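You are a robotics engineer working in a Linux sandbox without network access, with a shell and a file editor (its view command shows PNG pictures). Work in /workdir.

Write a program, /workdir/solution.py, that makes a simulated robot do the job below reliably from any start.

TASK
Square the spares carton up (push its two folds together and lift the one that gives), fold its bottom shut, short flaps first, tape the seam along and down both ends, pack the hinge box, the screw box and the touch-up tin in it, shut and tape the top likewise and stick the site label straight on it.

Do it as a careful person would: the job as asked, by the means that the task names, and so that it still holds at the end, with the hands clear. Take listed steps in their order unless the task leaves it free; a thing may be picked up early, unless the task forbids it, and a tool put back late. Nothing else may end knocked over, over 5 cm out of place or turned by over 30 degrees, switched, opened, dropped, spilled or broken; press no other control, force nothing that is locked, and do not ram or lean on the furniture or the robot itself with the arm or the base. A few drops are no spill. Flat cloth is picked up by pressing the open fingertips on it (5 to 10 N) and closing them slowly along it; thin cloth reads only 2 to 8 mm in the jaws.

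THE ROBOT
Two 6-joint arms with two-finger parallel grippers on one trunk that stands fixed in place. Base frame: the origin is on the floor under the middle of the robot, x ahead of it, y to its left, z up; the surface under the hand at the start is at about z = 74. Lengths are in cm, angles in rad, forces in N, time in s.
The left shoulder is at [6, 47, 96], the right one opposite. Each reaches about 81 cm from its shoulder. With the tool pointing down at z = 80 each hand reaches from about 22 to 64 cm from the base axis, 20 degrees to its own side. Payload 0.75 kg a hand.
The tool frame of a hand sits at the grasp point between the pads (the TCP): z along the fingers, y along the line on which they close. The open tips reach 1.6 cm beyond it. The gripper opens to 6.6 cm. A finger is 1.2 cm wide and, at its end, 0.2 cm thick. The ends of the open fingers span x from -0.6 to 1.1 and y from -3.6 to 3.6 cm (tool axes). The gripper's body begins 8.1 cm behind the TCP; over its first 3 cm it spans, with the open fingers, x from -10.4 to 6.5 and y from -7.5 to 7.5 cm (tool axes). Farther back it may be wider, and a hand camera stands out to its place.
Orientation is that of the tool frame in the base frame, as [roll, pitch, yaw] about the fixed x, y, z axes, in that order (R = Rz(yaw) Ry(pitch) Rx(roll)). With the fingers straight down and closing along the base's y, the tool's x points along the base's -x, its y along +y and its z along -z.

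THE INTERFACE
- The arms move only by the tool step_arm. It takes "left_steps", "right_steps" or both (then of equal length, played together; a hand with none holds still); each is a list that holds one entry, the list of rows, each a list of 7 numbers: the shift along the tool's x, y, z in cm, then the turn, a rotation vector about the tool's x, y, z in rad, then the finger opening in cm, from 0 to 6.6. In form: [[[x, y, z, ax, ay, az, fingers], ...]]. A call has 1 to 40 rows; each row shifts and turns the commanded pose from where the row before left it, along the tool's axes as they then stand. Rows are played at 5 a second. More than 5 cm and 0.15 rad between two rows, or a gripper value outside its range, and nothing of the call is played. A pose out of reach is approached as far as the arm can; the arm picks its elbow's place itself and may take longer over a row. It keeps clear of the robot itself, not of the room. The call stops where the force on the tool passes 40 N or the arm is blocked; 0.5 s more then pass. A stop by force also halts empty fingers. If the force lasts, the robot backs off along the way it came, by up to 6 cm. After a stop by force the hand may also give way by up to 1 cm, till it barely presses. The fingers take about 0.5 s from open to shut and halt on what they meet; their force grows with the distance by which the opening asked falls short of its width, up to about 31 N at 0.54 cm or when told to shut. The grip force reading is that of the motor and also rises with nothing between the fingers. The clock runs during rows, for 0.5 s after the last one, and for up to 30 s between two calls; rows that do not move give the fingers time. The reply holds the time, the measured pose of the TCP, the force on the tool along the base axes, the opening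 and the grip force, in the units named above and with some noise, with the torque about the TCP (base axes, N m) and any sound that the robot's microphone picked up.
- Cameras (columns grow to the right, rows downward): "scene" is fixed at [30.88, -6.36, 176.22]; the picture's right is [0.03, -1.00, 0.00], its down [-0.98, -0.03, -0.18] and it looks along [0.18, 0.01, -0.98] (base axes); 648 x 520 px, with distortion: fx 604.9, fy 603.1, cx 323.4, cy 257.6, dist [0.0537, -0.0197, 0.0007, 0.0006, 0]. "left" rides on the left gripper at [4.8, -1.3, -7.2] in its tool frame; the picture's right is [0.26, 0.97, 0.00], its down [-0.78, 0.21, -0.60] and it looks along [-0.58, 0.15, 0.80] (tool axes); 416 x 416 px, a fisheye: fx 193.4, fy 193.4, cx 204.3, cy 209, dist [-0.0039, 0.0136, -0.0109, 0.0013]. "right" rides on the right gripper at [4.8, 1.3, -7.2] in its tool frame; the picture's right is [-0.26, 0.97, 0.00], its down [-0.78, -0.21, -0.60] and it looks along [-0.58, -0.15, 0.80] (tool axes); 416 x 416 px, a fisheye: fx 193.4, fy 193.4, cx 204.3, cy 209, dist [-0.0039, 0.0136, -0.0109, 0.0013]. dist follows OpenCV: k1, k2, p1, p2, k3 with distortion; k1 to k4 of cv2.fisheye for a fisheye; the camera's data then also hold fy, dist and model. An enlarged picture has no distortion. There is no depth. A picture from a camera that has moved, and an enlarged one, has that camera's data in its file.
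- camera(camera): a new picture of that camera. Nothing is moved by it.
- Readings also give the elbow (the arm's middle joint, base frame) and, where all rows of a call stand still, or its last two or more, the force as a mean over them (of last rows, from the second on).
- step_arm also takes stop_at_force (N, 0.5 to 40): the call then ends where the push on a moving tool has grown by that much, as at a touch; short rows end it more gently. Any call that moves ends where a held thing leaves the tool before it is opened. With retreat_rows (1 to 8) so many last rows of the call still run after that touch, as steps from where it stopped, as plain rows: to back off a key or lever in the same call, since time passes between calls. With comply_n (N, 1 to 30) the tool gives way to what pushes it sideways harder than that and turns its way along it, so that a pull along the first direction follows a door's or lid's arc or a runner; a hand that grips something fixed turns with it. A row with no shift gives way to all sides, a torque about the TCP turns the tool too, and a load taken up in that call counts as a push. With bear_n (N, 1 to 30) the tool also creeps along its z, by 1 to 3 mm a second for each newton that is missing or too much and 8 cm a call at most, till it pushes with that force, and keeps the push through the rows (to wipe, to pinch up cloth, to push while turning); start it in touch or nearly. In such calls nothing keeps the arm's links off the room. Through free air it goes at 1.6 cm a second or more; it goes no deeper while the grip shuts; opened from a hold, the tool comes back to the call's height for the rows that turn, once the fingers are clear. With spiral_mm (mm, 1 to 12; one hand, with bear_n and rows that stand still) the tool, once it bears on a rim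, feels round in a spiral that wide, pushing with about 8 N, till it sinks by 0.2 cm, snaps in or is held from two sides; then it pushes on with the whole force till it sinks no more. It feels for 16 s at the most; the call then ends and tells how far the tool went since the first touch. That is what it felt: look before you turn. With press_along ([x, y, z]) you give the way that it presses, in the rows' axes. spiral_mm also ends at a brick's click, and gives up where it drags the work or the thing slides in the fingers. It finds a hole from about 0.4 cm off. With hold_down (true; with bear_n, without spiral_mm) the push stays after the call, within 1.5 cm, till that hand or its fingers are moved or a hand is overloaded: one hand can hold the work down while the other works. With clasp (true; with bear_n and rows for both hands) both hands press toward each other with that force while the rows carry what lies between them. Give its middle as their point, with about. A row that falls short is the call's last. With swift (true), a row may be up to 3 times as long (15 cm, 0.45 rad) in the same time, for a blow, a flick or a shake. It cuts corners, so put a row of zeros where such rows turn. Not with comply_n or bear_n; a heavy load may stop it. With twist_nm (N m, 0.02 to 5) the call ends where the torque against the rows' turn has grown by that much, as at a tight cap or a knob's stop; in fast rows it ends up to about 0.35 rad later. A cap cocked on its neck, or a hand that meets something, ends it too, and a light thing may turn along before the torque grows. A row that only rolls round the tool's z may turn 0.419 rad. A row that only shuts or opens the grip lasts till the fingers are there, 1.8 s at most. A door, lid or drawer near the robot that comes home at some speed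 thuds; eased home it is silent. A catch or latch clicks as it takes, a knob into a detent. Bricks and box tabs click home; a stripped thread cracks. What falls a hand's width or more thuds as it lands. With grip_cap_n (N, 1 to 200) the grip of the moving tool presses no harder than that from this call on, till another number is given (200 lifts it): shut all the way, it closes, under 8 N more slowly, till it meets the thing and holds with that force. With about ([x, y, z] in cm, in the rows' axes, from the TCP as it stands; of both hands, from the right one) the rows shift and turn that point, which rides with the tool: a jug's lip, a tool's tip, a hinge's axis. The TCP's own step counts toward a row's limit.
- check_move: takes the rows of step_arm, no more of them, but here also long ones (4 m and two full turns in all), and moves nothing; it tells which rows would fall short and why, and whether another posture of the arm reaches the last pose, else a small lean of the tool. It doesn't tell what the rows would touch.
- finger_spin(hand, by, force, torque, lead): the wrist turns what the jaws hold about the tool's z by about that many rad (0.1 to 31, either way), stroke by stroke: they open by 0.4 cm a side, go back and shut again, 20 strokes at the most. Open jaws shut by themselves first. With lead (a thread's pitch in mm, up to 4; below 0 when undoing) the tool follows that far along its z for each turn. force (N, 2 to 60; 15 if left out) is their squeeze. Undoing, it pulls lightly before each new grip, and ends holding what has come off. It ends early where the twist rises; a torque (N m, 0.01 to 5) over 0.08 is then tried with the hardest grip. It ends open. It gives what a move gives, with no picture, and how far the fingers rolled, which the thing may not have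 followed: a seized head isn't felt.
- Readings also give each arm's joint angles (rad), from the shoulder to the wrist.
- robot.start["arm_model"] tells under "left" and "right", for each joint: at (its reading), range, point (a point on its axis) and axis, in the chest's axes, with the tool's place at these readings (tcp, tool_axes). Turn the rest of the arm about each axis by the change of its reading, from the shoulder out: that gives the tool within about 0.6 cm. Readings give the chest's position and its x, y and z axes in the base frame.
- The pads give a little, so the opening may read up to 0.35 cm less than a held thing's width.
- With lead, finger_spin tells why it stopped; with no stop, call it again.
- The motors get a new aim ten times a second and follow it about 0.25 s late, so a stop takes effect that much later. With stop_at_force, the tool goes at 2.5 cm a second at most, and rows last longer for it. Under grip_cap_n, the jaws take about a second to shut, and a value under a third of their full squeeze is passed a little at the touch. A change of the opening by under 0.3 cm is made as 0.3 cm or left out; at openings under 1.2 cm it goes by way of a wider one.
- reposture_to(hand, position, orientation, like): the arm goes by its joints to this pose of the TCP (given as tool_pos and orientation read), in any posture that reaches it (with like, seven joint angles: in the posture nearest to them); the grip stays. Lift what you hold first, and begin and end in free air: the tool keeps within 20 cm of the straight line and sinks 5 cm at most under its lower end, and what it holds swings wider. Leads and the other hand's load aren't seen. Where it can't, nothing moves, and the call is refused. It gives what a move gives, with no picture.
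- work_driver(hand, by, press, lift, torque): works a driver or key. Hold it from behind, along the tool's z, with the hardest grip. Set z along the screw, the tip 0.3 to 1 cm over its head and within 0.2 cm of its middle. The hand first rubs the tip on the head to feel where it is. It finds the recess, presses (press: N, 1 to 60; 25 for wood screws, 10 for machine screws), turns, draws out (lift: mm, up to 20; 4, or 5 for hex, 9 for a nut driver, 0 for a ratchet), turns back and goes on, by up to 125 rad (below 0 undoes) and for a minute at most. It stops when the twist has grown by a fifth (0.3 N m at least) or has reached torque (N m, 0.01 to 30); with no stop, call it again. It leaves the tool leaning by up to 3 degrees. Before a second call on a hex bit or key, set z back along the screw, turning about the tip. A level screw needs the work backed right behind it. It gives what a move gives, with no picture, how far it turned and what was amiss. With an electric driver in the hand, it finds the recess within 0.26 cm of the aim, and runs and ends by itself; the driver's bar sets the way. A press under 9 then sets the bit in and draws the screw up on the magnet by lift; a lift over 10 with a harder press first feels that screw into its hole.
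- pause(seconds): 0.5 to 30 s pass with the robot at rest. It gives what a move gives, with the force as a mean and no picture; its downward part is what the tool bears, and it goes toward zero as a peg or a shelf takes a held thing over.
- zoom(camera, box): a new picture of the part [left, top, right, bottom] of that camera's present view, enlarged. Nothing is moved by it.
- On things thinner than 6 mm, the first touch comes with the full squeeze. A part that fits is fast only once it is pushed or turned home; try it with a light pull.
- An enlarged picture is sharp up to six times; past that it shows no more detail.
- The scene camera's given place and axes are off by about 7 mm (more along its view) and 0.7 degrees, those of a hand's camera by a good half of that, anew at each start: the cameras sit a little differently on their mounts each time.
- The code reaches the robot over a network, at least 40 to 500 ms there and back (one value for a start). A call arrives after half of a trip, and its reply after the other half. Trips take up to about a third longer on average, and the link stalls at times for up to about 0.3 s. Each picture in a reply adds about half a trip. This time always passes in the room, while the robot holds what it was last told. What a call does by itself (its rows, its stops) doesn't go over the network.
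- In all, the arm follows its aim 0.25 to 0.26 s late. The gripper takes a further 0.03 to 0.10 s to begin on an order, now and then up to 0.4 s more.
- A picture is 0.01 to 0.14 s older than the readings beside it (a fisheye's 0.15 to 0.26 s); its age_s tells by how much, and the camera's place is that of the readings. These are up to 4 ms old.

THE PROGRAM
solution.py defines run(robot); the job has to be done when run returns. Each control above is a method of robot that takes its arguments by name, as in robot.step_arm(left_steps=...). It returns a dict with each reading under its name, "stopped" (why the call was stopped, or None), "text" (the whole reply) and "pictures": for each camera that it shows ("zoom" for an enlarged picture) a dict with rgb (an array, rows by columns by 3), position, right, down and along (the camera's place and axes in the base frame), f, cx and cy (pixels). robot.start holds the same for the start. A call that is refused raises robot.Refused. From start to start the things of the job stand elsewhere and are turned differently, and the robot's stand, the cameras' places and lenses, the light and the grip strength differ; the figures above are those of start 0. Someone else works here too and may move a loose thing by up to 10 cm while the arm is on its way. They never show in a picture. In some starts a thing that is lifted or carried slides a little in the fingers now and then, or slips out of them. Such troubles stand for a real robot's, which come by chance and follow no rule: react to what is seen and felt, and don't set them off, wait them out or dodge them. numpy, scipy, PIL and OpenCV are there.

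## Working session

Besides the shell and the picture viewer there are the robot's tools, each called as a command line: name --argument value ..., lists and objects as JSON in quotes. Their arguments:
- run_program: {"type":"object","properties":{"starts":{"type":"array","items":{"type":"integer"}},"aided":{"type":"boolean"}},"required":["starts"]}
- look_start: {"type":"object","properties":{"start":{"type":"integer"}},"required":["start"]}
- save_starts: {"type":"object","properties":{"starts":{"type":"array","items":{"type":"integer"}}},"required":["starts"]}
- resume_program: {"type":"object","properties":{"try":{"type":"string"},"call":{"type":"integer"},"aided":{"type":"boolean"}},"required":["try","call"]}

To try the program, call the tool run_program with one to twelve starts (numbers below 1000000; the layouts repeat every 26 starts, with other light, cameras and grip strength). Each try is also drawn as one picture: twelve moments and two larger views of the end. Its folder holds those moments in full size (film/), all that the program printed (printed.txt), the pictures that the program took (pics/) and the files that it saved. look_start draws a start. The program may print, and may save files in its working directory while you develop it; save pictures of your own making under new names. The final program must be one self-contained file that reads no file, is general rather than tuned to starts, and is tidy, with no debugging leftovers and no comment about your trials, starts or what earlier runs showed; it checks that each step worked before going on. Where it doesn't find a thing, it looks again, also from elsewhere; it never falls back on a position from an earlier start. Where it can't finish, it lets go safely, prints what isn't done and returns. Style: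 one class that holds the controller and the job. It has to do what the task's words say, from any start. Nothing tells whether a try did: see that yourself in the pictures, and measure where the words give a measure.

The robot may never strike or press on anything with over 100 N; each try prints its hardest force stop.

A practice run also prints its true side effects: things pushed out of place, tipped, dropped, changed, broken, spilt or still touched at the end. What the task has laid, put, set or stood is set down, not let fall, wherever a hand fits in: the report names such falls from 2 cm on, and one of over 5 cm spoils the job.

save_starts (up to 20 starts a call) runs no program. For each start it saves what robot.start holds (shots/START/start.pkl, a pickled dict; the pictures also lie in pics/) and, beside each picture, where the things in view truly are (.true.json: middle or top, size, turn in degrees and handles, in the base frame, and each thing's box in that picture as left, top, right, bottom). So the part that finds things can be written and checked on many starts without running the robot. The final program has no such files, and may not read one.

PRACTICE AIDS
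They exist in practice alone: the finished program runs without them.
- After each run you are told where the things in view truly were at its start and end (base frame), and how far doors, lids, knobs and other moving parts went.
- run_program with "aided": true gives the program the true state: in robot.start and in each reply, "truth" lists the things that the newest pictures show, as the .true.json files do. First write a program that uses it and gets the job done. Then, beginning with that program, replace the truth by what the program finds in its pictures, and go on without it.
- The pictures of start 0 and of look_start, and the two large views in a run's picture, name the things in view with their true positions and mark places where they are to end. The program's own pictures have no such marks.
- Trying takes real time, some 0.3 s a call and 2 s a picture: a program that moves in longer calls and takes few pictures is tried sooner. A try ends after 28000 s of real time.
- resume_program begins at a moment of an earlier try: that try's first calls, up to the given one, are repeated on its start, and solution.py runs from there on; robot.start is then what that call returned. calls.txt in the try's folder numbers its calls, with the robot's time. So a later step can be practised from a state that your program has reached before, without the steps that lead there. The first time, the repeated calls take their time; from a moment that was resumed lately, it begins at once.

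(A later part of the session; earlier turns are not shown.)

```bash
cd /workdir/src && cat 55_finding.py dev_overlay.py x_job.py
```

```text
    # ------------------------------------------------------------ finding the things

    def note(self, name, spot):
        self.spots[name] = np.array(spot, float)
        self.obstacles['carton' if name in CARTON else name] = bulk(name, spot)
        if name in CARTON:
            self.state = name

    def seek(self, name, spot, views, reach=12, search=False):
        """Looks for a thing at a spot, then within reach (cm) of there; gives how well it fits, and where."""
        def fitted(guess):
            spots, shares = self.fit(views, {name: guess}, (2, 1.2, 0.7, 0.4, 0.3))
            return shares[name], spots[name]
        result = (0, None) if search else fitted(spot)
        if result[0] > 0.8:
            return result
        return max(result, fitted(self.match(views, name, spot, reach, TURNS.get(name, range(-24, 25, 6)))[1]), key=lambda pair: pair[0])

    def find(self, name, views, reach=12, search=False):
        share, spot = self.seek(name, self.spots[name], views, reach, search)
        if share > 0.4:
            self.note(name, spot)
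        return share > 0.4

    def identify(self):
        """Finds the carton, and with that in which of its possible states it is."""
        views, guesses = self.looks(self.state), [(state, self.spots[state]) for state in self.possible or [self.state]]
        guesses += [(state, np.r_[spot[:3], corner]) for state, spot in guesses if state == 'lying' for corner in (20, 45)]
        share, spot, state = max(((*self.seek(*guess, views), guess[0]) for guess in guesses), key=lambda fit: fit[0])
        if self.possible == tuple(RIM):
            shut = self.shows('lit card', app(placed(spot, RIM['inverted']), [(x, y, 0) for x in range(-9, 10) for y in (-5, 0, 5)])) > 0.85
            state = 'inverted' if shut else 'upright'
            share, spot = self.seek(state, np.r_[spot[:3], self.spots[state][3:]], views)
        if share > 0.5:
            self.note(state, spot)
        else:
            self.locate(state)
        self.possible = ()
        return state

    def withdraw(self, *hands):
        for hand in hands or HANDS:
            if np.abs(self.q[hand] - self.rest[hand]).max() > 0.1:
                self.travel(hand, self.rest[hand], speed=25)

    def resting(self, hand, camera):
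        """A posture to wait in, in which the arm hides little of the bench from a camera at this place."""
        bench = grid(np.arange(26, 60, 2), np.arange(-34, 20, 2), TABLE + 8)
        postures = [REST + [turn, lean, -lean, 0, 0, 0] for lean in (0, -0.3) for turn in (0, -0.4, -0.8, 0.3)]
        return min(postures, key=lambda q: hidden(camera, bench, self.balls(hand, q) + [0, 0, 0, 1.5]).mean() + 0.03 * norm(q - REST))

    def above(self, hand, place):
        """The pose from which a hand's camera looks down on a place, past its fingers."""
        way = (place - shoulder(hand)) * [1, 1, 0]
        wrist = shoulder(hand) + np.clip(norm(way) - 4, 24, 45) * unit(way) + 33 * Z
        return back(pose(wrist, axes(place - wrist, -way)), -HAND)

    def locate(self, name, guess=None, reach=12):
        """Finds a thing from where the hands are or, failing that, with a hand's camera over it."""
        if guess is not None:
            self.note(name, guess)
        if not self.find(name, self.looks(name), reach):
            hand = 'left' if self.spots[name][1] > -5 and not self.push['left'].any() or self.load['right']['weight'] else 'right'
            self.withdraw(hand)
            scene = self.look('scene')
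            self.travel(hand, self.above(hand, placed(self.spots[name])[:3, 3]))
            if not self.find(name, [scene, self.look(hand)], 2 * reach):
                raise RuntimeError(f'the {name} {"carton " * (name in CARTON)}is not to be seen')
        return self.spots[name]

    def shows(self, colour, points):
        """The share of this colour at those of the points that the latest views can see; 0.5 if they see none."""
        maps, weights = self.overhead(self.latest, np.array([points]), [colour])
        return np.average(maps[colour], weights=weights.sum(axis=0)) if weights.max() > 1 else 0.5

    def confirm(self, colour, points, complaint):
        if self.shows(colour, points) < 0.35:
            raise RuntimeError(complaint)

    def approach(self, name, script, camera=None):
        """Plays a script's first, free steps, following the thing if it has been moved meanwhile; gives the script as it then stands.

        If a hand's camera is named, the hand closes in by one more step, and the script is aimed by that camera alone.
        """
        for _ in range(4):
            before, steps = self.spots[name], script()
            hands = [hand for step in steps[:2] for hand in HANDS if step.get('free') and hand in step]
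            self.play(steps, 0, len(hands) + bool(camera))
            if self.find(name, [self.look(camera)] if camera else self.looks(name)) and change(self.spots[name], before) < 1.5:
                self.note(name, self.spots[name] if camera else before)
                return script()
            self.withdraw(*hands)
            if change(self.locate(name, before), before) < 1:
                self.play(script(), 0, len(hands))
                return script()
        raise RuntimeError('the work does not keep still')

    def sights(self, hand, target):
        """Postures, as unlike as can be, from which a hand's camera sees the target."""
        found, random = [], np.random.default_rng(0)
        heading, other = math.degrees(math.atan2(*(target - shoulder(hand))[1::-1])), self.balls(OTHER[hand], self.q[OTHER[hand]])
        for _ in range(600):
            wrist = shoulder(hand) + Rz(heading + random.uniform(-35, 35)) @ [random.uniform(28, 56), 0, random.uniform(4, 30)]
            R = axes(target - wrist, -Rz(heading)[:, 0]) @ Rz(random.uniform(-100, 100)) @ Ry(random.uniform(-5, 30)) @ Rx(random.uniform(-25, 25))
            q, spare = ik(hand, pose(wrist + HAND * R[:, 2], R))
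            if spare > 2 and self.room(hand, q) > 0.3 and q[4] > 0.4:
                balls = self.balls(hand, q)
                if min(gap(balls, obstacle) for obstacle in self.obstacles.values()) > 3 and gap_between(balls, other) > 5:
                    found.append(q)
        chosen = [self.q[hand]]
        for _ in range(9):
            chosen.append(max(found, key=lambda q: norm((q - np.array(chosen)) * [2, 2, 2, 1, 1.5, 0.7]).min()))
        for i in range(1, 9):
            chosen[i:] = sorted(chosen[i:], key=lambda q: np.abs(q - chosen[i - 1]).max())
        return chosen[1:]

    def survey(self):
        """Looks at the bench from many sides, to find all things and how far the joints and cameras are off."""
        self.obstacles['unknown'] = block(pose([60, 0, 78]), [200, 200, 12]) + block(pose([80, -15, 90]), [40, 80, 26])
        self.spots = {name: np.array(middle, float) for name, (middle, _) in SEARCH.items()}
        camera = np.array(self.robot.start['pictures']['scene']['position'])
        self.obstacles['camera'] = block(pose(camera), [8, 8, 8])
        self.rest = {hand: self.resting(hand, camera) for hand in HANDS}
        self.withdraw()
        views = [self.look('scene')]
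        if not self.find('flat', views, SEARCH['flat'][1], True):
            self.locate('flat')
        first = self.spots['flat']
        for hand in HANDS:
            for q in self.sights(hand, app(placed(first), [0, -8.5, 1])):
                self.travel(hand, q, speed=25)
                views.append(self.look(hand))
            for x, y in ((42, 22), (50, 32)) if hand == 'left' else ((48, -52),):
                self.travel(hand, pose([x, y, 100], DOWN @ Ry(10)), speed=25)
                views.append(self.look(hand))
            self.withdraw(hand)
        if norm((self.locate('flat') - first) * [1, 1, 0.3]) > 1.2:
            raise RuntimeError('the carton was moved during the survey')
        spots, shares = self.fit(views, {'flat': first}, (5, 4, 3, 2, 1.2, 0.7, 0.4), calibrate=True)
        if shares['flat'] < 0.3:
            raise RuntimeError('the views do not agree')
        self.note('flat', spots['flat'])
        for name in ('label', 'gun', *GOODS):
            if not self.find(name, views, SEARCH[name][1], True):
                self.locate(name, reach=SEARCH[name][1])
        things = {name: self.spots[name] for name in ('flat', 'label', 'gun', *GOODS)}
        for name, spot in self.fit(views, things, (0.7, 0.4, 0.3), calibrate=True)[0].items():
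            self.note(name, spot)
        self.note('leaflet', self.match(views, 'leaflet', self.spots['leaflet'], SEARCH['leaflet'][1], TURNS['leaflet'])[1])
        front = self.table_edge(views, grid(np.arange(39, 19, -0.25), np.arange(-60, 30, 0.5), TABLE), 0.09)[0]
        left = self.table_edge(views, grid(np.arange(front + 2, 72, 0.5), np.arange(24, 50, 0.25), TABLE).swapaxes(0, 1), 0.2)[1]
        self.edges = (front, left)
        del self.obstacles['unknown']

# ================================================================ development overlay
import os, pickle, sys, time
np.set_printoptions(precision=2, suppress=True, linewidth=220)


def log(*a):
    with open('log.txt', 'a') as f:
        print(*a, file=f)


class Dev(Packer):
    TRACE = ()
    share = []

    def __init__(self, robot, state=None):
        self.calls, self.things, self.stage = 0, {}, ''
        if state:
            self.robot = robot
            self.__dict__.update(pickle.load(open(state, 'rb'))); self.errors['known'] = np.zeros(6); self.heard = []
            self.load = {h: NO_LOAD if not len(l['balls']) else l if l['weight'] else LABEL_LOAD for h, l in self.load.items()}
            self.__dict__.setdefault('planned', {}); self.__dict__.setdefault('rest', dict.fromkeys(HANDS, REST)); self.obstacles.update(STAND)
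            self.latest = []; self.__dict__.setdefault('possible', ()); self.__dict__.setdefault('in_hand', None); self.__dict__.setdefault('state', [n for n in CARTON if n in self.spots][-1])
        else:
            super().__init__(robot)
            self.truths(robot.start)
        self.number = -1

    def save(self, name):
        d = {k: v for k, v in self.__dict__.items() if k not in ('robot', 'script', 'latest')}
        d['now'] = {k: v for k, v in self.now.items() if k != 'pictures'}
        pickle.dump(d, open(name + '.pkl', 'wb'))
        log(f'== {name} call {self.calls} t {self.now["time"]:.0f}')

    def truths(self, r):
        for t in r.get('truth', []):
            self.things[t['name'].replace('spares carton ', '')] = dict(t, call=self.calls)

    def where(self):
        f, out = sys._getframe(2), []
        while f:
            if f.f_code.co_name not in ('call', 'move', 'travel', 'grip', 'relax', 'where', 'run', 'look', 'looks', '<listcomp>', 'wrapped', 'play', 'approach', 'withdraw', '<module>', '<lambda>') and 'solution' in f.f_code.co_filename:
                out.append(f'{f.f_code.co_name}:{f.f_lineno}')
            f = f.f_back
        return out[0] if out else ''

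    def call(self, name, **k):
        self.calls += 1
        r = super().call(name, **k)
        self.truths(r)
        if name in ('camera', 'zoom'):
            for cam, p in r['pictures'].items():
                os.makedirs('dump', exist_ok=True)
                pickle.dump(dict(pic=p, src=k['camera'], now={a: v for a, v in self.now.items() if a != 'pictures'}, things=self.things, errors=self.errors,
                                 grey=self.grey, spots=self.spots, where=self.where(), calls=self.calls), open(f'dump/{self.calls:04d}_{k["camera"]}.pkl', 'wb'))
        else:
            extra = [l for l in r['text'].split('\n') if l and not l.startswith(('left_', 'right_', 'time', 'chest', 'left joints', 'right joints', 'stops so far'))]
            if extra:
                log('  NOTE', self.calls, ' | '.join(extra)[:230])
        return r

    def play(self, script, first=0, last=None):
        w = self.why(script)
        if w and w != self.__dict__.get('script'): log('  tight', self.where(), w)
        self.script = w
        super().play(script, first, last)

    def report(self, e):
        import traceback
        log('TROUBLE', e, [(t.name, t.lineno) for t in traceback.extract_tb(e.__traceback__) if t.name not in ('attempt', 'move', 'play')])
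        self.call('camera', camera='scene'); self.angles()
        self.mishaps = self.__dict__.get('mishaps', []) + [(self.number, str(e)[:30])]
        if self.mishaps.count(self.mishaps[-1]) > 2: log('FAILED repeatedly'); raise KeyboardInterrupt

    def confirm(self, colour, points, complaint):
        maps, weights = self.overhead(self.latest, np.array([points]), [colour])
        log('  confirm', colour, ''.join('-' if w < .3 else str(min(9, int(m * 10))) for m, w in zip(maps[colour][0], weights.sum(axis=0)[0])))
        super().confirm(colour, points, complaint)

    def seam(self, view, rim):
        r = super().seam(view, rim); log('  seam', view['camera'], np.round(r, 2)); return r

    def label_error(self, name, place, views):
        self.share = []
        try: e = super().label_error(name, place, views)
        finally: log('  label shares', np.round([s[name] for s in self.share], 2))
        t, c = self.things.get('site label'), self.things.get('inside')
        log('  label', name, e.round(1), 'true yaw', t and c and round(wrap(t['yaw'] + 90 - c['yaw'], 180), 1))
        return e

    def attempt(self, step, check, hands=HANDS, tries=4):
        name = '_'.join([step.func.__name__, step.args[0].split()[0]]) if hasattr(step, 'func') else step.__name__
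        if hands != HANDS:
            self.save(f'{self.number}t')
            return super().attempt(step, check, hands, tries)
        self.number += 1
        if self.number < FIRST: return
        if self.number >= LAST: raise KeyboardInterrupt
        import resource; log(f'#### {self.number} {name} t={self.now["time"]:.0f} cpu={time.process_time():.0f} mem={resource.getrusage(resource.RUSAGE_SELF).ru_maxrss // 1024}')
        try: super().attempt(step, check, hands, tries)
        except RuntimeError as e:
            self.report(e); log('FAILED', name); raise
        self.angles(); self.save(str(self.number + 1))
        if name == 'plan': log(self.edges, self.stations)
        if name == 'shut' and PEEK: self.peek(self.state)

    def why(b, script, lim=0.6):
        out = {}
        def put(k, v):
            if v < lim: out[k] = min(out.get(k, 9), round(float(v), 1))
        post, _, _ = b.trace(script)
        for h in HANDS:
            q = None; jaw = b.jaw[h]; load = b.load[h]
            for n, st in enumerate(script):
                jaw = st.get('jaws', {}).get(h, jaw); ps = st.get(h, [])
                for T in [ps] if isinstance(ps, np.ndarray) else ps:
                    load = st.get('load', load); T = inv(footing(h, b.errors[h])) @ T
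                    if st.get('free') or q is None:
                        q = post[n] if st.get('free') else b.q[h]; sg = np.sign(q[4])
                    q, r = ik_near(h, T, q); put(f'{h[0]}{n}reach', r + .3); put(f'{h[0]}{n}strength', strength(h, q, load['weight'])); m = q - b.errors[h][:6]; d = np.minimum(m - LIMITS[:, 0], LIMITS[:, 1] - m)
                    put(f'{h[0]}{n}j{d.argmin()+1}', 25 * d.min()); put(f'{h[0]}{n}sing', 4.3 * min(sg * q[4], sg * m[4]))
                    B = b.balls(h, q, jaw, load)
                    for o in FIXED:
                        if o in b.obstacles and not (o == 'gun' and any('load' in s and s['load']['weight'] > 3 for s in script)) and not (o == 'label' and any(s.get('load') is LABEL_LOAD for s in script)): g = gaps(B, b.obstacles[o]); put(f'{h[0]}{n}{o}#{g.argmin()}', g.min() + lim)
        for n, st in enumerate(script):
            if 'passes' in st:
                for o in (*FIXED, *GOODS):
                    if o in b.obstacles: put(f'c{n}{o}', gap(np.column_stack([st['passes'], 0 * st['passes'][:, 0]]), b.obstacles[o]) + lim)
            if 'rests' in st: put(f'rest{n}', st['rests'][:, 0].min() - b.edges[0] + 3.5 + lim)
        return ' '.join(f'{k}={v if k[-1] in "hg" or k[-2] == "j" else round(v - lim, 1)}' for k, v in out.items())

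    def move(self, left=None, right=None, **k):
        try:
            super().move(left, right, **k)
        finally:
            out = [f'[{self.calls}] {self.where()}']
            for h, g in zip(HANDS, (left, right)):
                if g is not None or h in (k.get('jaws') or {}) or h in (k.get('push') or {}):
                    M = self.tool(h)
                    out.append(f"{h[0].upper()} p{M[:3, 3].round(1)} e{(M[:3, 3] - self.aim(h)[:3, 3]).round(1)} F{np.round(self.now[h + '_force'])} w{self.width(h)}")
            if self.load['right']['weight'] > 3 and right is not None:
                st = 'upright' if 'upright' in self.spots else 'inverted'; K = inv(placed(self.spots[st], RIM[st]))
                G = K @ self.tool('right') @ inv(self.grip_on_gun)
                out.append(f"roller {app(G, ROLLER).round(1)} aim {app(K @ self.aim('right') @ inv(self.grip_on_gun), ROLLER).round(1)} s{math.degrees(math.atan2(-G[2, 0], -G[0, 0])):.0f}")
            log(*out)
            with open('fric.txt', 'a') as f:
                for h, g in zip(HANDS, (left, right)):
                    if g is not None:
                        m = self.motors(h); print(h[0], self.where().split(':')[0], self.calls, round(norm(self.push[h]), 1), self.load[h]['weight'], k.get('speed', 18), *m.round(3), *self.trail[h].round(2), *(1000 * (m - ik_near(h, self.sent[h], m)[0])).round(1), file=f)
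        if self.where().split(':')[0] in self.TRACE:
            self.snap()

    def true_spot(self, name):
        T = self.things
        if name in RIM and 'inside' in T:
            t = T['inside']; f = 'bottom' if name == 'inverted' else 'top'
            return np.array([*t['top'][:2], self.spots[name][2] + wrap(t['yaw'] - self.spots[name][2], 180), T['left wall']['now']]
                            + [T.get(f'{w} {f} flap', {}).get('now', np.nan) for w in ('left', 'right', 'front', 'back')])
        k, dy = {'flat': ('spares carton', 90), 'lying': ('spares carton', 90), 'hinge box': ('hinge box', 0), 'screw box': ('screw box', 90), 'tin': ('touch-up tin', 0),
                 'gun': ('red tape gun', 0), 'label': ('site label', 90)}.get(name, (None, 0))
        if k in T:
            return np.array([*T[k]['centre'][:2], wrap(T[k]['yaw'] + dy)] + ([T['left wall']['now']] if name == 'lying' else []), float)

    def fit(self, views, spots, reaches, calibrate=False):
        r = super().fit(views, spots, reaches, calibrate)
        if not isinstance(self.share, list): self.share = []
        self.share.append(r[1])
        return r

    def find(self, name, views, *a, **k):
        self.share = []
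        ok = super().find(name, views, *a, **k); t = self.true_spot(name)
        log(f'  find {name} {"" if ok else "FAILED"} share {np.round([s[name] for s in self.share], 2)} {self.spots[name].round(1)} true {None if t is None else t.round(1)}')
        return ok

    def identify(self):
        self.share = []
        state = super().identify(); t = self.true_spot(state)
        log('  identify', state, [(k, round(v, 2)) for s in self.share for k, v in s.items()], self.spots[state].round(1), 'true', None if t is None else t.round(1))
        return state

    def stage_(self, name, *a):
        log(f'#### {name} {a} t={self.now["time"]:.0f} cpu={time.process_time():.0f}')
        getattr(self, name)(*a)
        self.angles(); self.save('_'.join([name, *[x.split()[0] for x in a if isinstance(x, str)]]))

    def snap(self, size=56):
        p = self.robot.start['pictures']['scene'] if 'scene0' not in self.__dict__ else self.scene0
        t = self.things['inside']['top']
        d = np.array([t[0], t[1], 86]) - p['position']; z = d @ p['along']
        u, v, r = p['cx'] + p['f'] * (d @ p['right']) / z, p['cy'] + p['f'] * (d @ p['down']) / z, size / 2 * p['f'] / z
        self.call('zoom', camera='scene', box=[int(b) for b in (max(0, u - r * 1.24), max(0, v - r), min(647, u + r * 1.24), min(519, v + r))])
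        self.angles()

    def angles(self):
        ab = lambda n: ''.join(w[0] for w in n.split())
        new = {n: t for n, t in self.things.items() if t['call'] == self.calls}
        s = ' '.join(f"{ab(n)}={t['now']:.0f}" for n, t in sorted(new.items(), key=lambda x: x[0].split()[::-1]) if 'now' in t)
        for n, t in new.items():
            if n in ('spares carton', 'inside'):
                s += f" | {n[:6]} {t.get('centre', t.get('top'))} y{t.get('yaw')} t{t.get('tilt')}"
        log('       T', s)


    def check_grip(self):
        self.share = []
        super().check_grip(); G = inv(self.grip_on_gun @ inv(gun_grip()))
        log('  slip', np.round([s['slip'] for s in self.share], 2), 'roller', app(G, ROLLER) - ROLLER, 'swing', round(math.degrees(math.atan2(G[0, 2], G[0, 0])), 1))
        if 'red tape gun' in self.things: self.gun_truth()

    def gun_truth(self):
        g = self.things['red tape gun']; G = inv(self.tool('right') @ inv(self.grip_on_gun))
        a, h = app(G, np.add(g['centre'], [.45, .45, 0])), app(G, np.add(g['handles'][0], [.45, .45, 0]))
        log(f"  gun in hand (age {self.calls - g['call']}): centre {(a - [0, 0, 2.9]).round(1)} handle {(h - [-9.3, -1.7, 2.9]).round(1)} pivot {math.degrees(math.atan2((h - a)[2], (a - h)[0])):.1f}")

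    def true_roller(self):
        self.call('camera', camera='scene'); g = self.things['red tape gun']; t = self.true_spot(self.state)
        c, h = np.array(g['centre']), np.array(g['handles'][0]); x = unit(c - h); z = (self.tool('right') @ inv(self.grip_on_gun))[:3, 2]
        R = axes(z - x * (z @ x), x) @ Rz(-math.degrees(math.atan2(1.7, 9.3))); G = inv(placed(t, RIM[self.state])) @ pose(c, R)
        log(f"     TRUE roller {app(G, ROLLER - [0, 0, 2.9]).round(1)} s{math.degrees(math.atan2(-G[2, 0], -G[0, 0])):.0f} carton {t[:4]} age {self.calls - g['call']}")

    def peek(self, state):
        K = placed(self.spots[state], RIM[state])
        for hand, T in (('left', pose(app(K, [23, -3, 6]), Rz(-35) @ DOWN)), ('right', pose(app(K, [-23, 3, 5]), Ry(-35) @ Rz(150) @ DOWN))):
            try: self.travel(hand, T, 6.6); self.look(hand); self.withdraw(hand)
            except RuntimeError as e: log('peek', e)

REPLAN, PEEK = False, True


def run(robot):
    import traceback
    b = Dev(robot, STATE)
    if STATE and FIRST > 1 and REPLAN: b.plan(); log(b.stations)
    if STATE and STATE.endswith('t.pkl') and STATE[-6].isdigit(): b.fold_longs = lambda: b.__dict__.pop('fold_longs')
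    try:
        b.work()
    except KeyboardInterrupt:
        pass
    except Exception as e:
        log('FAILED', repr(e), [(t.name, t.lineno) for t in traceback.extract_tb(e.__traceback__)][1:])


STATE, FIRST, LAST = None, 0, 99
```

```bash
cd /workdir/src && cat 30_vision.py 50_seeing.py; cat dry.py fake.py pl.py ed.py
```

```text
# ---------------------------------------------------------------- pictures

def camera_pose(picture):
    R = Rotation.from_matrix(np.column_stack([picture['right'], picture['down'], picture['along']]))
    return pose(picture['position'], R.as_matrix())


def project(picture, eye, points):
    """The pixels at which a camera at the pose eye sees these points."""
    d = (np.asarray(points, float) - eye[:3, 3]) @ eye[:3, :3]
    x, y, z = d[..., 0], d[..., 1], d[..., 2]
    if picture.get('model') == 'fisheye':
        r = np.hypot(x, y) + 1e-9
        angle = np.arctan2(r, z)
        scale = angle * np.polyval([*picture['dist'][::-1], 1], np.minimum(angle, 1.3) ** 2) / r
        x, y = x * scale, y * scale
    else:
        x, y = x / z, y / z
        k1, k2, p1, p2, k3 = picture.get('dist', np.zeros(5))
        r2 = np.minimum(x * x + y * y, 1.5)
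        scale = 1 + r2 * (k1 + r2 * (k2 + r2 * k3))
        x, y = x * scale + 2 * p1 * x * y + p2 * (r2 + 2 * x * x), y * scale + 2 * p2 * x * y + p1 * (r2 + 2 * y * y)
    return np.stack([picture['cx'] + picture['f'] * x, picture['cy'] + picture.get('fy', picture['f']) * y], axis=-1)


def sample(image, pixels):
    """The image's values at these pixels, 0 outside it."""
    pixels = np.float32(pixels)
    return cv2.remap(image, pixels[..., 0], pixels[..., 1], cv2.INTER_LINEAR)


def grid(xs, ys, z):
    return np.stack([*np.meshgrid(xs, ys, indexing='ij'), np.full((len(xs), len(ys)), float(z))], axis=-1)


def ramp(value, low, high):
    return np.clip((value - low) / (high - low), 0, 1)


def table_grey(picture):
    points = grid(np.arange(36, 75), np.arange(-62, 40), TABLE)
    rgb = sample(picture['rgb'], project(picture, camera_pose(picture), points)).reshape(-1, 3) + 1.0
    light = rgb.mean(axis=1)
    plain = (np.abs(rgb[:, 0] - rgb[:, 2]) < 0.34 * light) & (light > 0.55 * np.percentile(light[light > 2], 80))
    return np.float32(np.median(rgb[plain], axis=0))


def colours(view, pixels):
    """How well a view fits each of the things' colours at these pixels, from 0 to 1."""
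    values = sample(view['image'], pixels)
    rgb, known = values[..., :3], values[..., 3]
    r, g, b = rgb.transpose(2, 0, 1) + 0.03
    warm, rosy, light = (r - b) / (r + b), (r - g) / (r + g), rgb.mean(axis=2)
    card = ramp(warm, 0.12, 0.22) * ramp(warm, 0.56, 0.48) * ramp(rosy, 0.24, 0.18) * ramp(light, 0.1, 0.2)
    return {'card': card, 'face': card * ramp(light, 0.45, 0.75), 'lit card': ramp(warm, 0.12, 0.22) * ramp(light, 0.33, 0.55),
            'tape': ramp(warm, 0.38, 0.5),
            'orange': ramp(warm, 0.42, 0.55) * ramp(rosy, 0.42, 0.34),
            'red': ramp(rosy, 0.04, 0.14) * ramp(rosy / np.maximum(warm, 0.01), 0.6, 0.8),
            'blue': ramp(warm, -0.04, -0.16) * ramp(light, 0.15, 0.3),
            'green': ramp(rosy, -0.03, -0.08) * ramp(g - b, 0, 0.04),
            'white': ramp(light, 0.95, 1.25) * ramp(np.abs(warm), 0.2, 0.1),
            'pale': ramp(light, 0.55, 1.05),
            'plain': ramp(light, 0.45, 0.7) * ramp(warm, 0.26, 0.12),
            'paper': ramp(light + 3 * warm, 0.8, 1.4) * ramp(warm, 0.25, 0.15),
            'dark': ramp(light, 0.7, 0.5) * ramp(np.abs(warm), 0.3, 0.2) * known,
            'known': known, 'rgb': rgb}


def balanced(picture, grey):
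    """The picture in shares of the table's grey, with a fourth channel that tells where it shows anything."""
    rgb = cv2.GaussianBlur(np.float32(picture['rgb']), (0, 0), 0.7) / grey
    rows, columns = np.indices(rgb.shape[:2])
    known = (np.hypot(columns - picture['cx'], rows - picture['cy']) < 195) | (picture.get('model') != 'fisheye')
    return np.dstack([rgb, np.float32(known)])


def cast(origin, points, parts):
    """The colour that each ray from the origin through the points meets first, '' for none."""
    depth, first = np.full(points.shape[:-1], np.inf), np.full(points.shape[:-1], -1)
    for i, (_, frame, half, rounded) in enumerate(parts):
        start, way = app(inv(frame), origin) / half, (points - origin) @ frame[:3, :3] / half + 1e-9
        ends = (-1 - start) / way, (1 - start) / way
        near, far = np.minimum(*ends).max(axis=-1), np.maximum(*ends).min(axis=-1)
        hit = (0 < near) & (near < far) & (near < depth)
        if rounded:
            hit &= norm((start + near[..., None] * way)[..., :2]) < 1
        depth[hit], first[hit] = near[hit], i
    return np.array([p[0] for p in parts] + [''])[first]


def hidden(origin, points, balls):
    """Whether one of the balls lies between the origin and each point."""
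    way, covered = points - origin, np.zeros(points.shape[:-1], bool)
    distance = norm(way)
    for to, radius in zip(balls[:, :3] - origin, balls[:, 3]):
        along = way @ to / distance
        covered |= (along > math.sqrt(max(0, to @ to - radius ** 2))) & (along < distance + 1)
    return covered


def edge_points(half, rounded):
    """Points along a part's edges and the edges' directions, in its own frame and in half sizes."""
    if rounded:
        angles = np.linspace(0, 2 * math.pi, 32, endpoint=False)
        c, s = np.cos(angles), np.sin(angles)
        return np.column_stack([c, s, np.ones(32)]), np.column_stack([-s, c, np.zeros(32)])
    points, directions = [], []
    for axis in np.flatnonzero(half > 0.5):
        steps = np.linspace(-1, 1, int(5 * math.sqrt(half[axis])) + 4)[1:-1]
        for corner, step in itertools.product(itertools.product((-1, 1), repeat=2), steps):
            if half[2] > 0.05 or corner[1] > 0:
                points.append(np.insert(np.array(corner, float), axis, step))
                directions.append(np.eye(3)[axis])
    return np.array(points), np.array(directions)


def placed_points(parts, index, local):
    frames, halves = (np.array([p[k] for p in parts])[index] for k in (1, 2))
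    return np.einsum('nij,nj->ni', frames[:, :3, :3], local * halves) + frames[:, :3, 3]


def outline(view, eye, parts, reach):
    """Matches the outlines of a thing's colours with edges up to reach (cm) away in the picture.

    Gives the parts' numbers, points in their frames, the pixels found for them and the edges' normals there.
    """
    picture, origin = view['picture'], eye[:3, 3]
    marks = [(i, *edge_points(p[2], p[3])) for i, p in enumerate(parts) if p[0] in TRACED]
    index = np.concatenate([[i] * len(points) for i, points, _ in marks])
    local, directions = (np.vstack([m[k] for m in marks]) for k in (1, 2))
    points, colour = placed_points(parts, index, local), np.array([p[0] for p in parts])[index]
    directions = placed_points(parts, index, local + directions) - points
    directions /= norm(directions)[:, None]
    side = np.cross(directions, points - origin)
    side /= norm(side)[:, None] + 1e-9
    pixel = norm(points - origin) / picture['f']
    offsets = np.column_stack([-2.5 * pixel, -0.2 * pixel, 0.2 * pixel, 2.5 * pixel])
    seen = cast(origin, points[:, None] + offsets[..., None] * side[:, None], parts)
    own = seen == colour[:, None]
    side[own[:, 3]] *= -1
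    at = project(picture, eye, points)
    keep = (own[:, 0] == own[:, 1]) & (own[:, 1] != own[:, 2]) & (own[:, 2] == own[:, 3]) & (seen != 'any').all(axis=1)
    keep &= (colour != 'pale') | (seen == 'dark').any(axis=1)
    keep &= (sample(view['image'], at[None])[0, :, 3] > 0.9) & ~hidden(origin, points, view['arms'])
    if not keep.any():
        return index[keep], local[keep], at[keep], at[keep], 0
    index, local, points, colour, directions, side, at = (a[keep] for a in (index, local, points, colour, directions, side, at))
    normal = (project(picture, eye, points + 0.05 * directions) - at)[:, ::-1] * [1, -1]
    normal *= np.sign(((project(picture, eye, points + 0.05 * side) - at) * normal).sum(axis=1, keepdims=True)) / norm(normal)[:, None]
    span = np.maximum(reach / pixel[keep], 1.5)[:, None]
    steps = np.arange(-math.ceil(span.max()) - 3, math.ceil(span.max()) + 3.1, 0.5)
    maps = colours(view, at[:, None] + steps[:, None] * normal[:, None])
    fits, dark, known = sum(maps[c] * (colour == c)[:, None] for c in set(colour)), maps['dark'], maps['known']
    drop = (fits[:, :-12] + fits[:, 3:-9] - fits[:, 9:-3] - fits[:, 12:]) / 2 * (known[:, 12:] > 0.9) * (np.abs(steps[6:-6]) <= span)
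    trusted = (colour == 'pale') | (colour == 'card') & ~hidden(origin, points, view['arms'] * [1, 1, 1, 1.8])
    drop *= (np.minimum(dark[:, 12:], dark[:, 9:-3]) < 0.5) | trusted[:, None]
    best = (drop - 0.15 * np.abs(steps[6:-6]) / span).argmax(axis=1)
    found = at + steps[6:-6][best][:, None] * normal
    profile = sample(view['image'], found[:, None] + np.linspace(-2.5, 2.5, 11)[:, None] * normal[:, None])[..., :3]
    contrast = profile[:, :1] - profile[:, -1:]
    share = np.clip(((profile - profile[:, -1:]) * contrast).sum(axis=2) / ((contrast ** 2).sum(axis=2) + 1e-6), 0, 1)
    found += ((share.sum(axis=1) - 0.5) / 2 - 2.5)[:, None] * normal
    good = drop[np.arange(len(best)), best] > 0.35
    return index[good], local[good], found[good], normal[good], len(good)


TRACED = ('card', 'face', 'red', 'blue', 'green', 'pale', 'plain')

ERROR_SPREAD = (np.repeat([0.7, 1.2, 0.012], [2, 1, 3]),  # of the scene camera's place and axes
                np.repeat([0.04, 0.4, 0.006, 0.001, 0.3, 0.5, 0.006], [6, 3, 2, 1, 2, 1, 3]))  # of an arm's joints, footing, camera
NUDGE = 0.001


def spread(spot):
    """How far each value of a spot may be off; a carton with all its flaps shut has a fixed shape."""
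    return np.array([3, 3, 10, 1.5, 0.1, 0.1, 0.1, 0.1] if min(spot[4:], default=0) > 89 else [3.0, 3, 10, 6, 15, 15, 15, 15])[:len(spot)]


def nudges(spreads):
    return np.vstack([0 * spreads, NUDGE * np.diag(spreads)])


    # ------------------------------------------------------------ looking

    def view(self, camera, picture):
        """A picture with what is needed to measure in it."""
        if camera not in self.grey:
            self.grey[camera] = table_grey(picture)
        arms = [self.balls(h, self.joints(h), self.width(h)) for h in HANDS if h != camera]
        if camera in HANDS:
            arms.append(carried(self.tool(camera), finger_balls(self.width(camera)) * [1, 1, 1, 1.35]))
        view = {'camera': camera, 'picture': picture, 'image': balanced(picture, self.grey[camera]),
                'arms': np.vstack(arms), 'mount': camera_pose(picture)}
        if camera in HANDS:
            view.update(motors=self.motors(camera), mount=inv(self.reading(camera)) @ view['mount'])
        return view

    def look(self, camera):
        return self.view(camera, self.call('camera', camera=camera)['pictures'][camera])

    def looks(self, name):
        """Views by the scene camera and by each empty hand that is near the thing."""
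        near = [h for h in HANDS if self.load[h] is NO_LOAD and norm(self.aim(h)[:2, 3] - self.spots[name][:2]) < 42]
        self.latest = [self.look(camera) for camera in (*near, 'scene')]
        return self.latest

    def eye(self, view, error=None):
        """Where the camera of a view truly was."""
        camera = view['camera']
        error = self.errors[camera] if error is None else error
        T = view['mount'] @ offset(error[-6:])
        return footing(camera, error) @ fk(camera, view['motors'] + error[:6]) @ T if camera in HANDS else T

    def overhead(self, views, points, names):
        """The maps of the named colours at these points, blended from all views, and the weight that each view has at each point."""
        sums, weights = dict.fromkeys(names, 0), []
        for view in views:
            eye = self.eye(view)
            maps, way = colours(view, project(view['picture'], eye, points)), eye[:3, 3] - points
            weight = maps['known'] * ramp(way[..., 2] / norm(way), 0.55, 0.9) * (way @ eye[:3, 2] < 0)
            weights.append(np.float32(weight * ~hidden(eye[:3, 3], points, view['arms']) * np.minimum(view['picture']['f'] / norm(way), 10)))
            for c in names:
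                sums[c] = sums[c] + (maps[c].T * weights[-1].T).T
        return {c: np.float32(sums[c].T / (sum(weights).T + 0.05)).T for c in names}, np.array(weights)

    def table_edge(self, views, points, contrast):
        """The first row of these points on the table's plane at which the table ends in a straight line, or the view does."""
        maps, weights = self.overhead(views, points, ['rgb'])
        balls = np.insert(points.reshape(-1, 3), 3, 2.5, axis=1)
        bare = np.min([gaps(balls, self.obstacles[name]) for name in ('carton', 'label', 'gun', *GOODS)], axis=0) > 0
        usable = (weights.sum(axis=0) > 1) & bare.reshape(points.shape[:2])
        change = np.ma.masked_array(maps['rgb'][4:] - maps['rgb'][:-4], np.dstack([~(usable[4:] & usable[:-4])] * 3))
        strength = norm(np.ma.median(change, axis=1).filled(1))
        return points[3 + np.argmax(np.r_[strength, 1] > contrast), 0]

    def seam(self, view, rim):
        """The dark line between the long flaps: how plain it is, how far it lies off the rim's middle and how far it is turned."""
        best, across = (0, 0, 0), np.arange(-50, 51) * 0.06
        maps, weights = self.overhead([view], app(rim, grid(np.arange(-44, 45) / 4, across, 0)), ['rgb', 'card'])
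        light = maps['rgb'].mean(axis=2) + 0.05
        beside, card = (np.minimum(np.roll(a, 7, 1), np.roll(a, -7, 1)) for a in (light, maps['card'] * (weights[0] > 0.3)))
        groove = np.clip(1 - light / beside, 0, 0.5) * card
        for turn in np.arange(-7, 7.1, 0.25):
            line = sum(np.roll(row, -round((i - 44) / 4 * sin(turn) / 0.06)) for i, row in enumerate(groove)) / 4
            best = max(best, (line.max() - np.median(line), across[line.argmax()], turn))
        return best

    def match(self, views, name, spot, reach, turns):
        """The best match of a thing within reach (cm) of a spot and at these turns from it: its score, up to 1, and its spot."""
        parts = shape(name, spot)
        height = max(p[1][2, 3] for p in parts)
        radius = max(norm(p[1][:2, 3] - spot[:2]) + norm(p[2]) for p in parts) + 2
        step = max(0.3, radius / 50)
        inner, outer = (np.arange(-int(r / step), int(r / step) + 1) * step for r in (radius, radius + reach))
        maps, weights = self.overhead(views, grid(spot[0] + outer, spot[1] + outer, height), {p[0] for p in parts} - {'any'})
        unseen = np.float32(0.35 * ramp(weights.sum(axis=0), 0.5, 0))
        origin = np.average([self.eye(view)[:3, 3] for view in views], axis=0, weights=weights.sum(axis=(1, 2)) + 1e-9)
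        best = (-1, spot)
        for turn in turns:
            turned = np.r_[spot[:2], spot[2] + turn, spot[3:]]
            seen, score = cast(origin, grid(spot[0] + inner, spot[1] + inner, height), shape(name, turned)), 0
            for colour, values in maps.items():
                inside = seen == colour
                around = (cv2.blur(np.float32(inside), (9, 9)) > 0.1) & ~inside & (seen != 'any')
                template = np.float32(inside / max(1, inside.sum()) - around / max(1, around.sum()))
                score = score + cv2.matchTemplate(values + unseen, template, cv2.TM_CCORR) / len(maps)
            where = np.array(np.unravel_index(score.argmax(), score.shape))
            if score.max() > best[0]:
                best = (float(score.max()), np.r_[turned[:2] + (where - (len(score) - 1) / 2) * step, turned[2:]])
        return best

    def fit(self, views, spots, reaches, calibrate=False):
        """Moves the things (and the cameras' and joints' errors) till their outlines lie on those in the views.

        Gives the spots, and for each thing the share of its outline that the better views show there.
        """
        state = {name: np.array(spot, float) for name, spot in spots.items()}
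        prior = {name: (spot.copy(), spread(spot)) for name, spot in state.items()}
        for camera in {view['camera'] for view in views} if calibrate else ():
            state[camera] = self.errors[camera].copy()
            prior[camera] = (0, ERROR_SPREAD[camera in HANDS])
        ends = np.cumsum([0] + [len(x) for x in state.values()])
        columns = {key: slice(a, b) for key, a, b in zip(state, ends, ends[1:])}
        for reach in reaches:
            bodies = {name: [shape(name, state[name] + d) for d in nudges(prior[name][1])] for name in spots}
            slopes, misses, noise, shares = [], [], [], {name: [0.0] for name in spots}
            for view in views:
                camera, picture = view['camera'], view['picture']
                eyes = [self.eye(view, state[camera] + d) for d in nudges(prior[camera][1])] if calibrate else [self.eye(view)]
                for name, body in bodies.items():
                    index, local, found, normal, count = outline(view, eyes[0], body[0], reach)
                    if len(index) < 4:
                        continue
                    points = [placed_points(parts, index, local) for parts in body]
                    slope = np.zeros((len(index), ends[-1]))
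                    for key, pairs in ((name, [(eyes[0], p) for p in points]), (camera, [(e, points[0]) for e in eyes])):
                        miss = np.column_stack([((project(picture, *pair) - found) * normal).sum(axis=1) for pair in pairs])
                        if key in columns:
                            slope[:, columns[key]] = (miss[:, 1:] - miss[:, :1]) / NUDGE
                    pixel = norm(points[0] - eyes[0][:3, 3]) / picture['f']
                    slopes.append(slope), misses.append(miss[:, 0]), noise.append(np.hypot(0.4, max(0.06, reach / 5) / pixel))
                    shares[name].append((np.abs(miss[:, 0]) < np.hypot(0.8, 0.2 / pixel)).sum() / max(count, 20))
            if not slopes:
                return spots, dict.fromkeys(spots, 0.0)
            noise = np.concatenate(noise)
            slope, miss = np.vstack(slopes) / noise[:, None], np.concatenate(misses) / noise
            drift, step = np.concatenate([(state[key] - prior[key][0]) / prior[key][1] for key in state]), np.zeros(ends[-1])
            for _ in range(8):
                weighted = slope.T / (1 + (miss + slope @ step) ** 2) / 6
                step = -np.linalg.solve(weighted @ slope + np.eye(ends[-1]), weighted @ miss + drift)
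            for key in state:
                state[key] += step[columns[key]] * prior[key][1]
        for camera in state.keys() - spots.keys():
            if camera in HANDS:
                self.q[camera] = self.q[camera] + (state[camera] - self.errors[camera])[:6]
            self.errors[camera] = state[camera]
        return {name: state[name] for name in spots}, {name: sorted(found)[-1 - len(found) // 5] for name, found in shares.items()}
"""Whole job on a stand-in robot with perception stubbed: python3 dry.py LAYOUTS (uses ../solution.py dev build)."""
import sys,os,pickle,time,traceback,numpy as np
sys.path.insert(0,'/workdir/src'); import fake
LAY=pickle.load(open('/workdir/layouts.pkl','rb'))
src=compile(open('/workdir/solution.py').read(),'solution.py','exec')
for i in map(int,sys.argv[1:]):
    os.makedirs(f'/tmp/dry/{i}',exist_ok=True); os.chdir(f'/tmp/dry/{i}')
    if os.path.exists('log.txt'): os.remove('log.txt')
    G={'__name__':'solution'}; exec(src,G); Dev=G['Dev']; G['STIFFNESS']=G['STIFFNESS']*1e4; G['TRAIL_UP']=G['TRAIL_UP']*0; G['TRAIL_DOWN']=G['TRAIL_DOWN']*0
    class Dry(Dev):
        def survey(s):
            sp,(f,l)=LAY[i]
            f=20.7 if i in (16,19) else 35.7 if i in (12,13,24) else 30.7 if i in (0,20,25) else 25.7
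            if i==1: l=48
            s.edges=(f,l)
            for n,v in sp.items(): s.note(n,v)
            s.withdraw()
        def check_grip(s): pass
        def look(s,c): return {'camera':c}
        def seam(s,*a): return (0,0,0)
        def find(s,n,*a,**k): s.note(n,s.spots[n]); return True
        def seek(s,n,*a,**k): return (1 if n==s.state else 0), s.spots[n]
        def call(s,name,**k):
            r=Dev.call(s,name,**k); s.heard+=['rip','snap']; return r
        def width(s,h):
            if s.jaw[h]>0: return s.jaw[h]
            f=sys._getframe(1)
            if f.f_code.co_name=='check_width': return G['GOODS'][f.f_locals['name']][1]
            return 2.2 if f.f_code.co_name=='take_gun' or s.load[h]['weight'] else 0.25
        def confirm(s,*a): pass
        def shows(s,*a): return 0
        def label_error(s,*a): return np.zeros(3)
    if os.path.exists('/workdir/src/dry_extra.py'): exec(open('/workdir/src/dry_extra.py').read())
    G['Dev']=Dry; G['STATE'],G['FIRST'],G['LAST'],G['PEEK']=None,0,99,False; G['print']=lambda *a,**k: print(*a,**k) if k else None
    f=fake.Fake(G,pickle.load(open(f'/workdir/shots/{i}/start.pkl','rb'))); t=time.time()
    G['run'](f)
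    bad=[l.strip()[:230] for l in open('log.txt') if l.startswith(('FAILED','TROUBLE','  tight'))]
    bad=list(dict.fromkeys(bad))
    print(i,round(f.t),'s cpu',round(time.time()-t),*['\n    '+x for x in bad],flush=True)
"""Stand-in robot that follows every command exactly (reach check only)."""
import sys,os,runpy,pickle,re,json,glob,numpy as np
def load():
    os.makedirs('/tmp/dry',exist_ok=True); os.chdir('/tmp/dry')
    if os.path.exists('log.txt'): os.remove('log.txt')
    G={'__name__':'solution'}; exec(compile(open('/workdir/solution.py').read(),'solution.py','exec'),G); return G
def truth(i):
    out={}
    for f in glob.glob(f'/workdir/shots/{i}/pics/*.true.json'):
        d=json.load(open(f))
        for t in (d if isinstance(d,list) else d.get('things',d)): out[t['name']]=t
    return list(out.values())
class Fake:
    class Refused(Exception): pass
    def __init__(s,G,now,sent=None,truth=()):
        s.G=G; s.now=now; s.truth=list(truth); Rot=G['Rotation']
        s.T=dict(sent) if sent else {h:G['pose'](now[h+'_tool_pos'],G['DOWN']) for h in G['HANDS']}
        s.q={h:np.delete(now[h+'_joint angles'],2) for h in s.T}; s.w={h:now[h+'_gripper_width'] for h in s.T}; s.t=0; s.start=s.reply(); s.low={}
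    def reply(s):
        r=dict(s.now,stopped=None,text='',truth=s.truth,time=s.t); r.setdefault('pictures',{})
        for h,T in s.T.items():
            r[h+'_tool_pos']=T[:3,3]; r[h+'_orientation']=s.G['Rotation'].from_matrix(T[:3,:3]).as_euler('xyz'); r[h+'_joint angles']=np.insert(s.q[h],2,0); r[h+'_gripper_width']=s.w[h]
        return r
    def step_arm(s,**k):
        G=s.G; n=0
        for h in s.T:
            rows=k.get(h+'_steps',[[]])[0]; n=max(n,len(rows))
            for row in rows:
                s.T[h]=s.T[h]@G['pose'](row[:3],G['rotation'](row[3:6])); s.q[h],sp=G['ik_near'](h,s.T[h],s.q[h]); s.w[h]=row[6]
                L=G['LIMITS']; m=min((s.q[h]-L[:,0]).min(),(L[:,1]-s.q[h]).min())
                s.low[h]=np.minimum(s.low.get(h,[99,99,99]),[sp,m,abs(s.q[h][4])])
        s.t+=n/5+0.5
        return s.reply()
    def reposture_to(s,hand,position,orientation,like):
        s.T[hand]=s.G['pose'](position,s.G['Rotation'].from_euler('xyz',orientation).as_matrix()); s.q[hand]=np.delete(like,2); return s.reply()
    def __getattr__(s,n): return lambda **k: dict(s.reply(),pictures={})
if __name__=='__main__':
    import time
    G=load()
    for i in map(int,sys.argv[1:]):
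        f=Fake(G,pickle.load(open(f'/workdir/shots/{i}/start.pkl','rb')),truth=truth(i)); t=time.time()
        try: G['run'](f); print(i,'ok',round(f.t),'s, cpu',round(time.time()-t),f.low)
        except Exception as e:
            import traceback; print(i,'FAIL',[(t.name,t.lineno) for t in traceback.extract_tb(e.__traceback__)][1:],repr(e))
exec(open('/workdir/src/vz.py').read())
LAY=pickle.load(open('/workdir/layouts.pkl','rb'))
def bench(i):
    b=Packer(R0(pickle.load(open(f'/workdir/shots/{i}/start.pkl','rb')))); sp,(f,l)=LAY[i]
    f=20.7 if i in (16,19) else 35.7 if i in (12,13,24) else 30.7 if i in (0,20,25) else 25.7
    if i==1: l=48
    b.edges=(f,l); b.spots=dict(sp)
    for n,s in sp.items(): b.obstacles[n]=bulk(n,s)
    return b
def why(b,script,names=FIXED,lim=1.5):
    out={}
    def put(k,v):
        if v<lim: out[k]=min(out.get(k,9),round(float(v),1))
    post,_,_=b.trace(script)
    for h in HANDS:
        q=None; jaw=b.jaw[h]; load=b.load[h]
        for n,st in enumerate(script):
            jaw=st.get('jaws',{}).get(h,jaw); ps=st.get(h,[])
            for T in [ps] if isinstance(ps,np.ndarray) else ps:
                load=st.get('load',load); T=inv(footing(h,b.errors[h]))@T
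                if st.get('free') or q is None:
                    q=post[n] if norm(b.place(h,post[n])[:3,3]-(footing(h,b.errors[h])@T)[:3,3])<2 else ik(h,T)[0]
                    sg=np.sign(q[4])
                q,r=ik_near(h,T,q); put(f'{h[0]}{n}reach',r+.3); put(f'{h[0]}{n}strength',strength(h,q,load['weight'])); m=q-b.errors[h][:6]; d=np.minimum(m-LIMITS[:,0],LIMITS[:,1]-m)
                put(f'{h[0]}{n}j{d.argmin()+1}',25*d.min()); put(f'{h[0]}{n}sing',np.interp(sg*q[4],(-2, 0.07, 0.14, 0.27, 2), (-40, 0.6, 0.8, 2, 40)))
                B=b.balls(h,q,jaw,load)
                for o in names:
                    if o in b.obstacles: g=gaps(B,b.obstacles[o]); put(f'{h[0]}{n}{o}#{g.argmin()}',g.min())
    for n,st in enumerate(script):
        if 'passes' in st:
            for o in names:
                if o in b.obstacles: put(f'c{n}{o}',gap(np.column_stack([st['passes'],0*st['passes'][:,0]]),b.obstacles[o]))
        if 'rests' in st: put(f'rest{n}',st['rests'][:,0].min()-b.edges[0]+3.5)
    return ' '.join(f'{k}={v}' for k,v in out.items())
def sub(f,a,b,n=1):
    f='/workdir/src/'+f; s=open(f).read(); assert s.count(a)>=1,(f,a)
    if n==1: assert s.count(a)==1,(f,a,s.count(a))
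    open(f,'w').write(s.replace(a,b))
def swap(f,start,end,new):
    """replace from the text start up to (not including) the text end"""
    f='/workdir/src/'+f; s=open(f).read(); i=s.index(start); j=s.index(end,i+1) if end else len(s); open(f,'w').write(s[:i]+new+s[j:])
```

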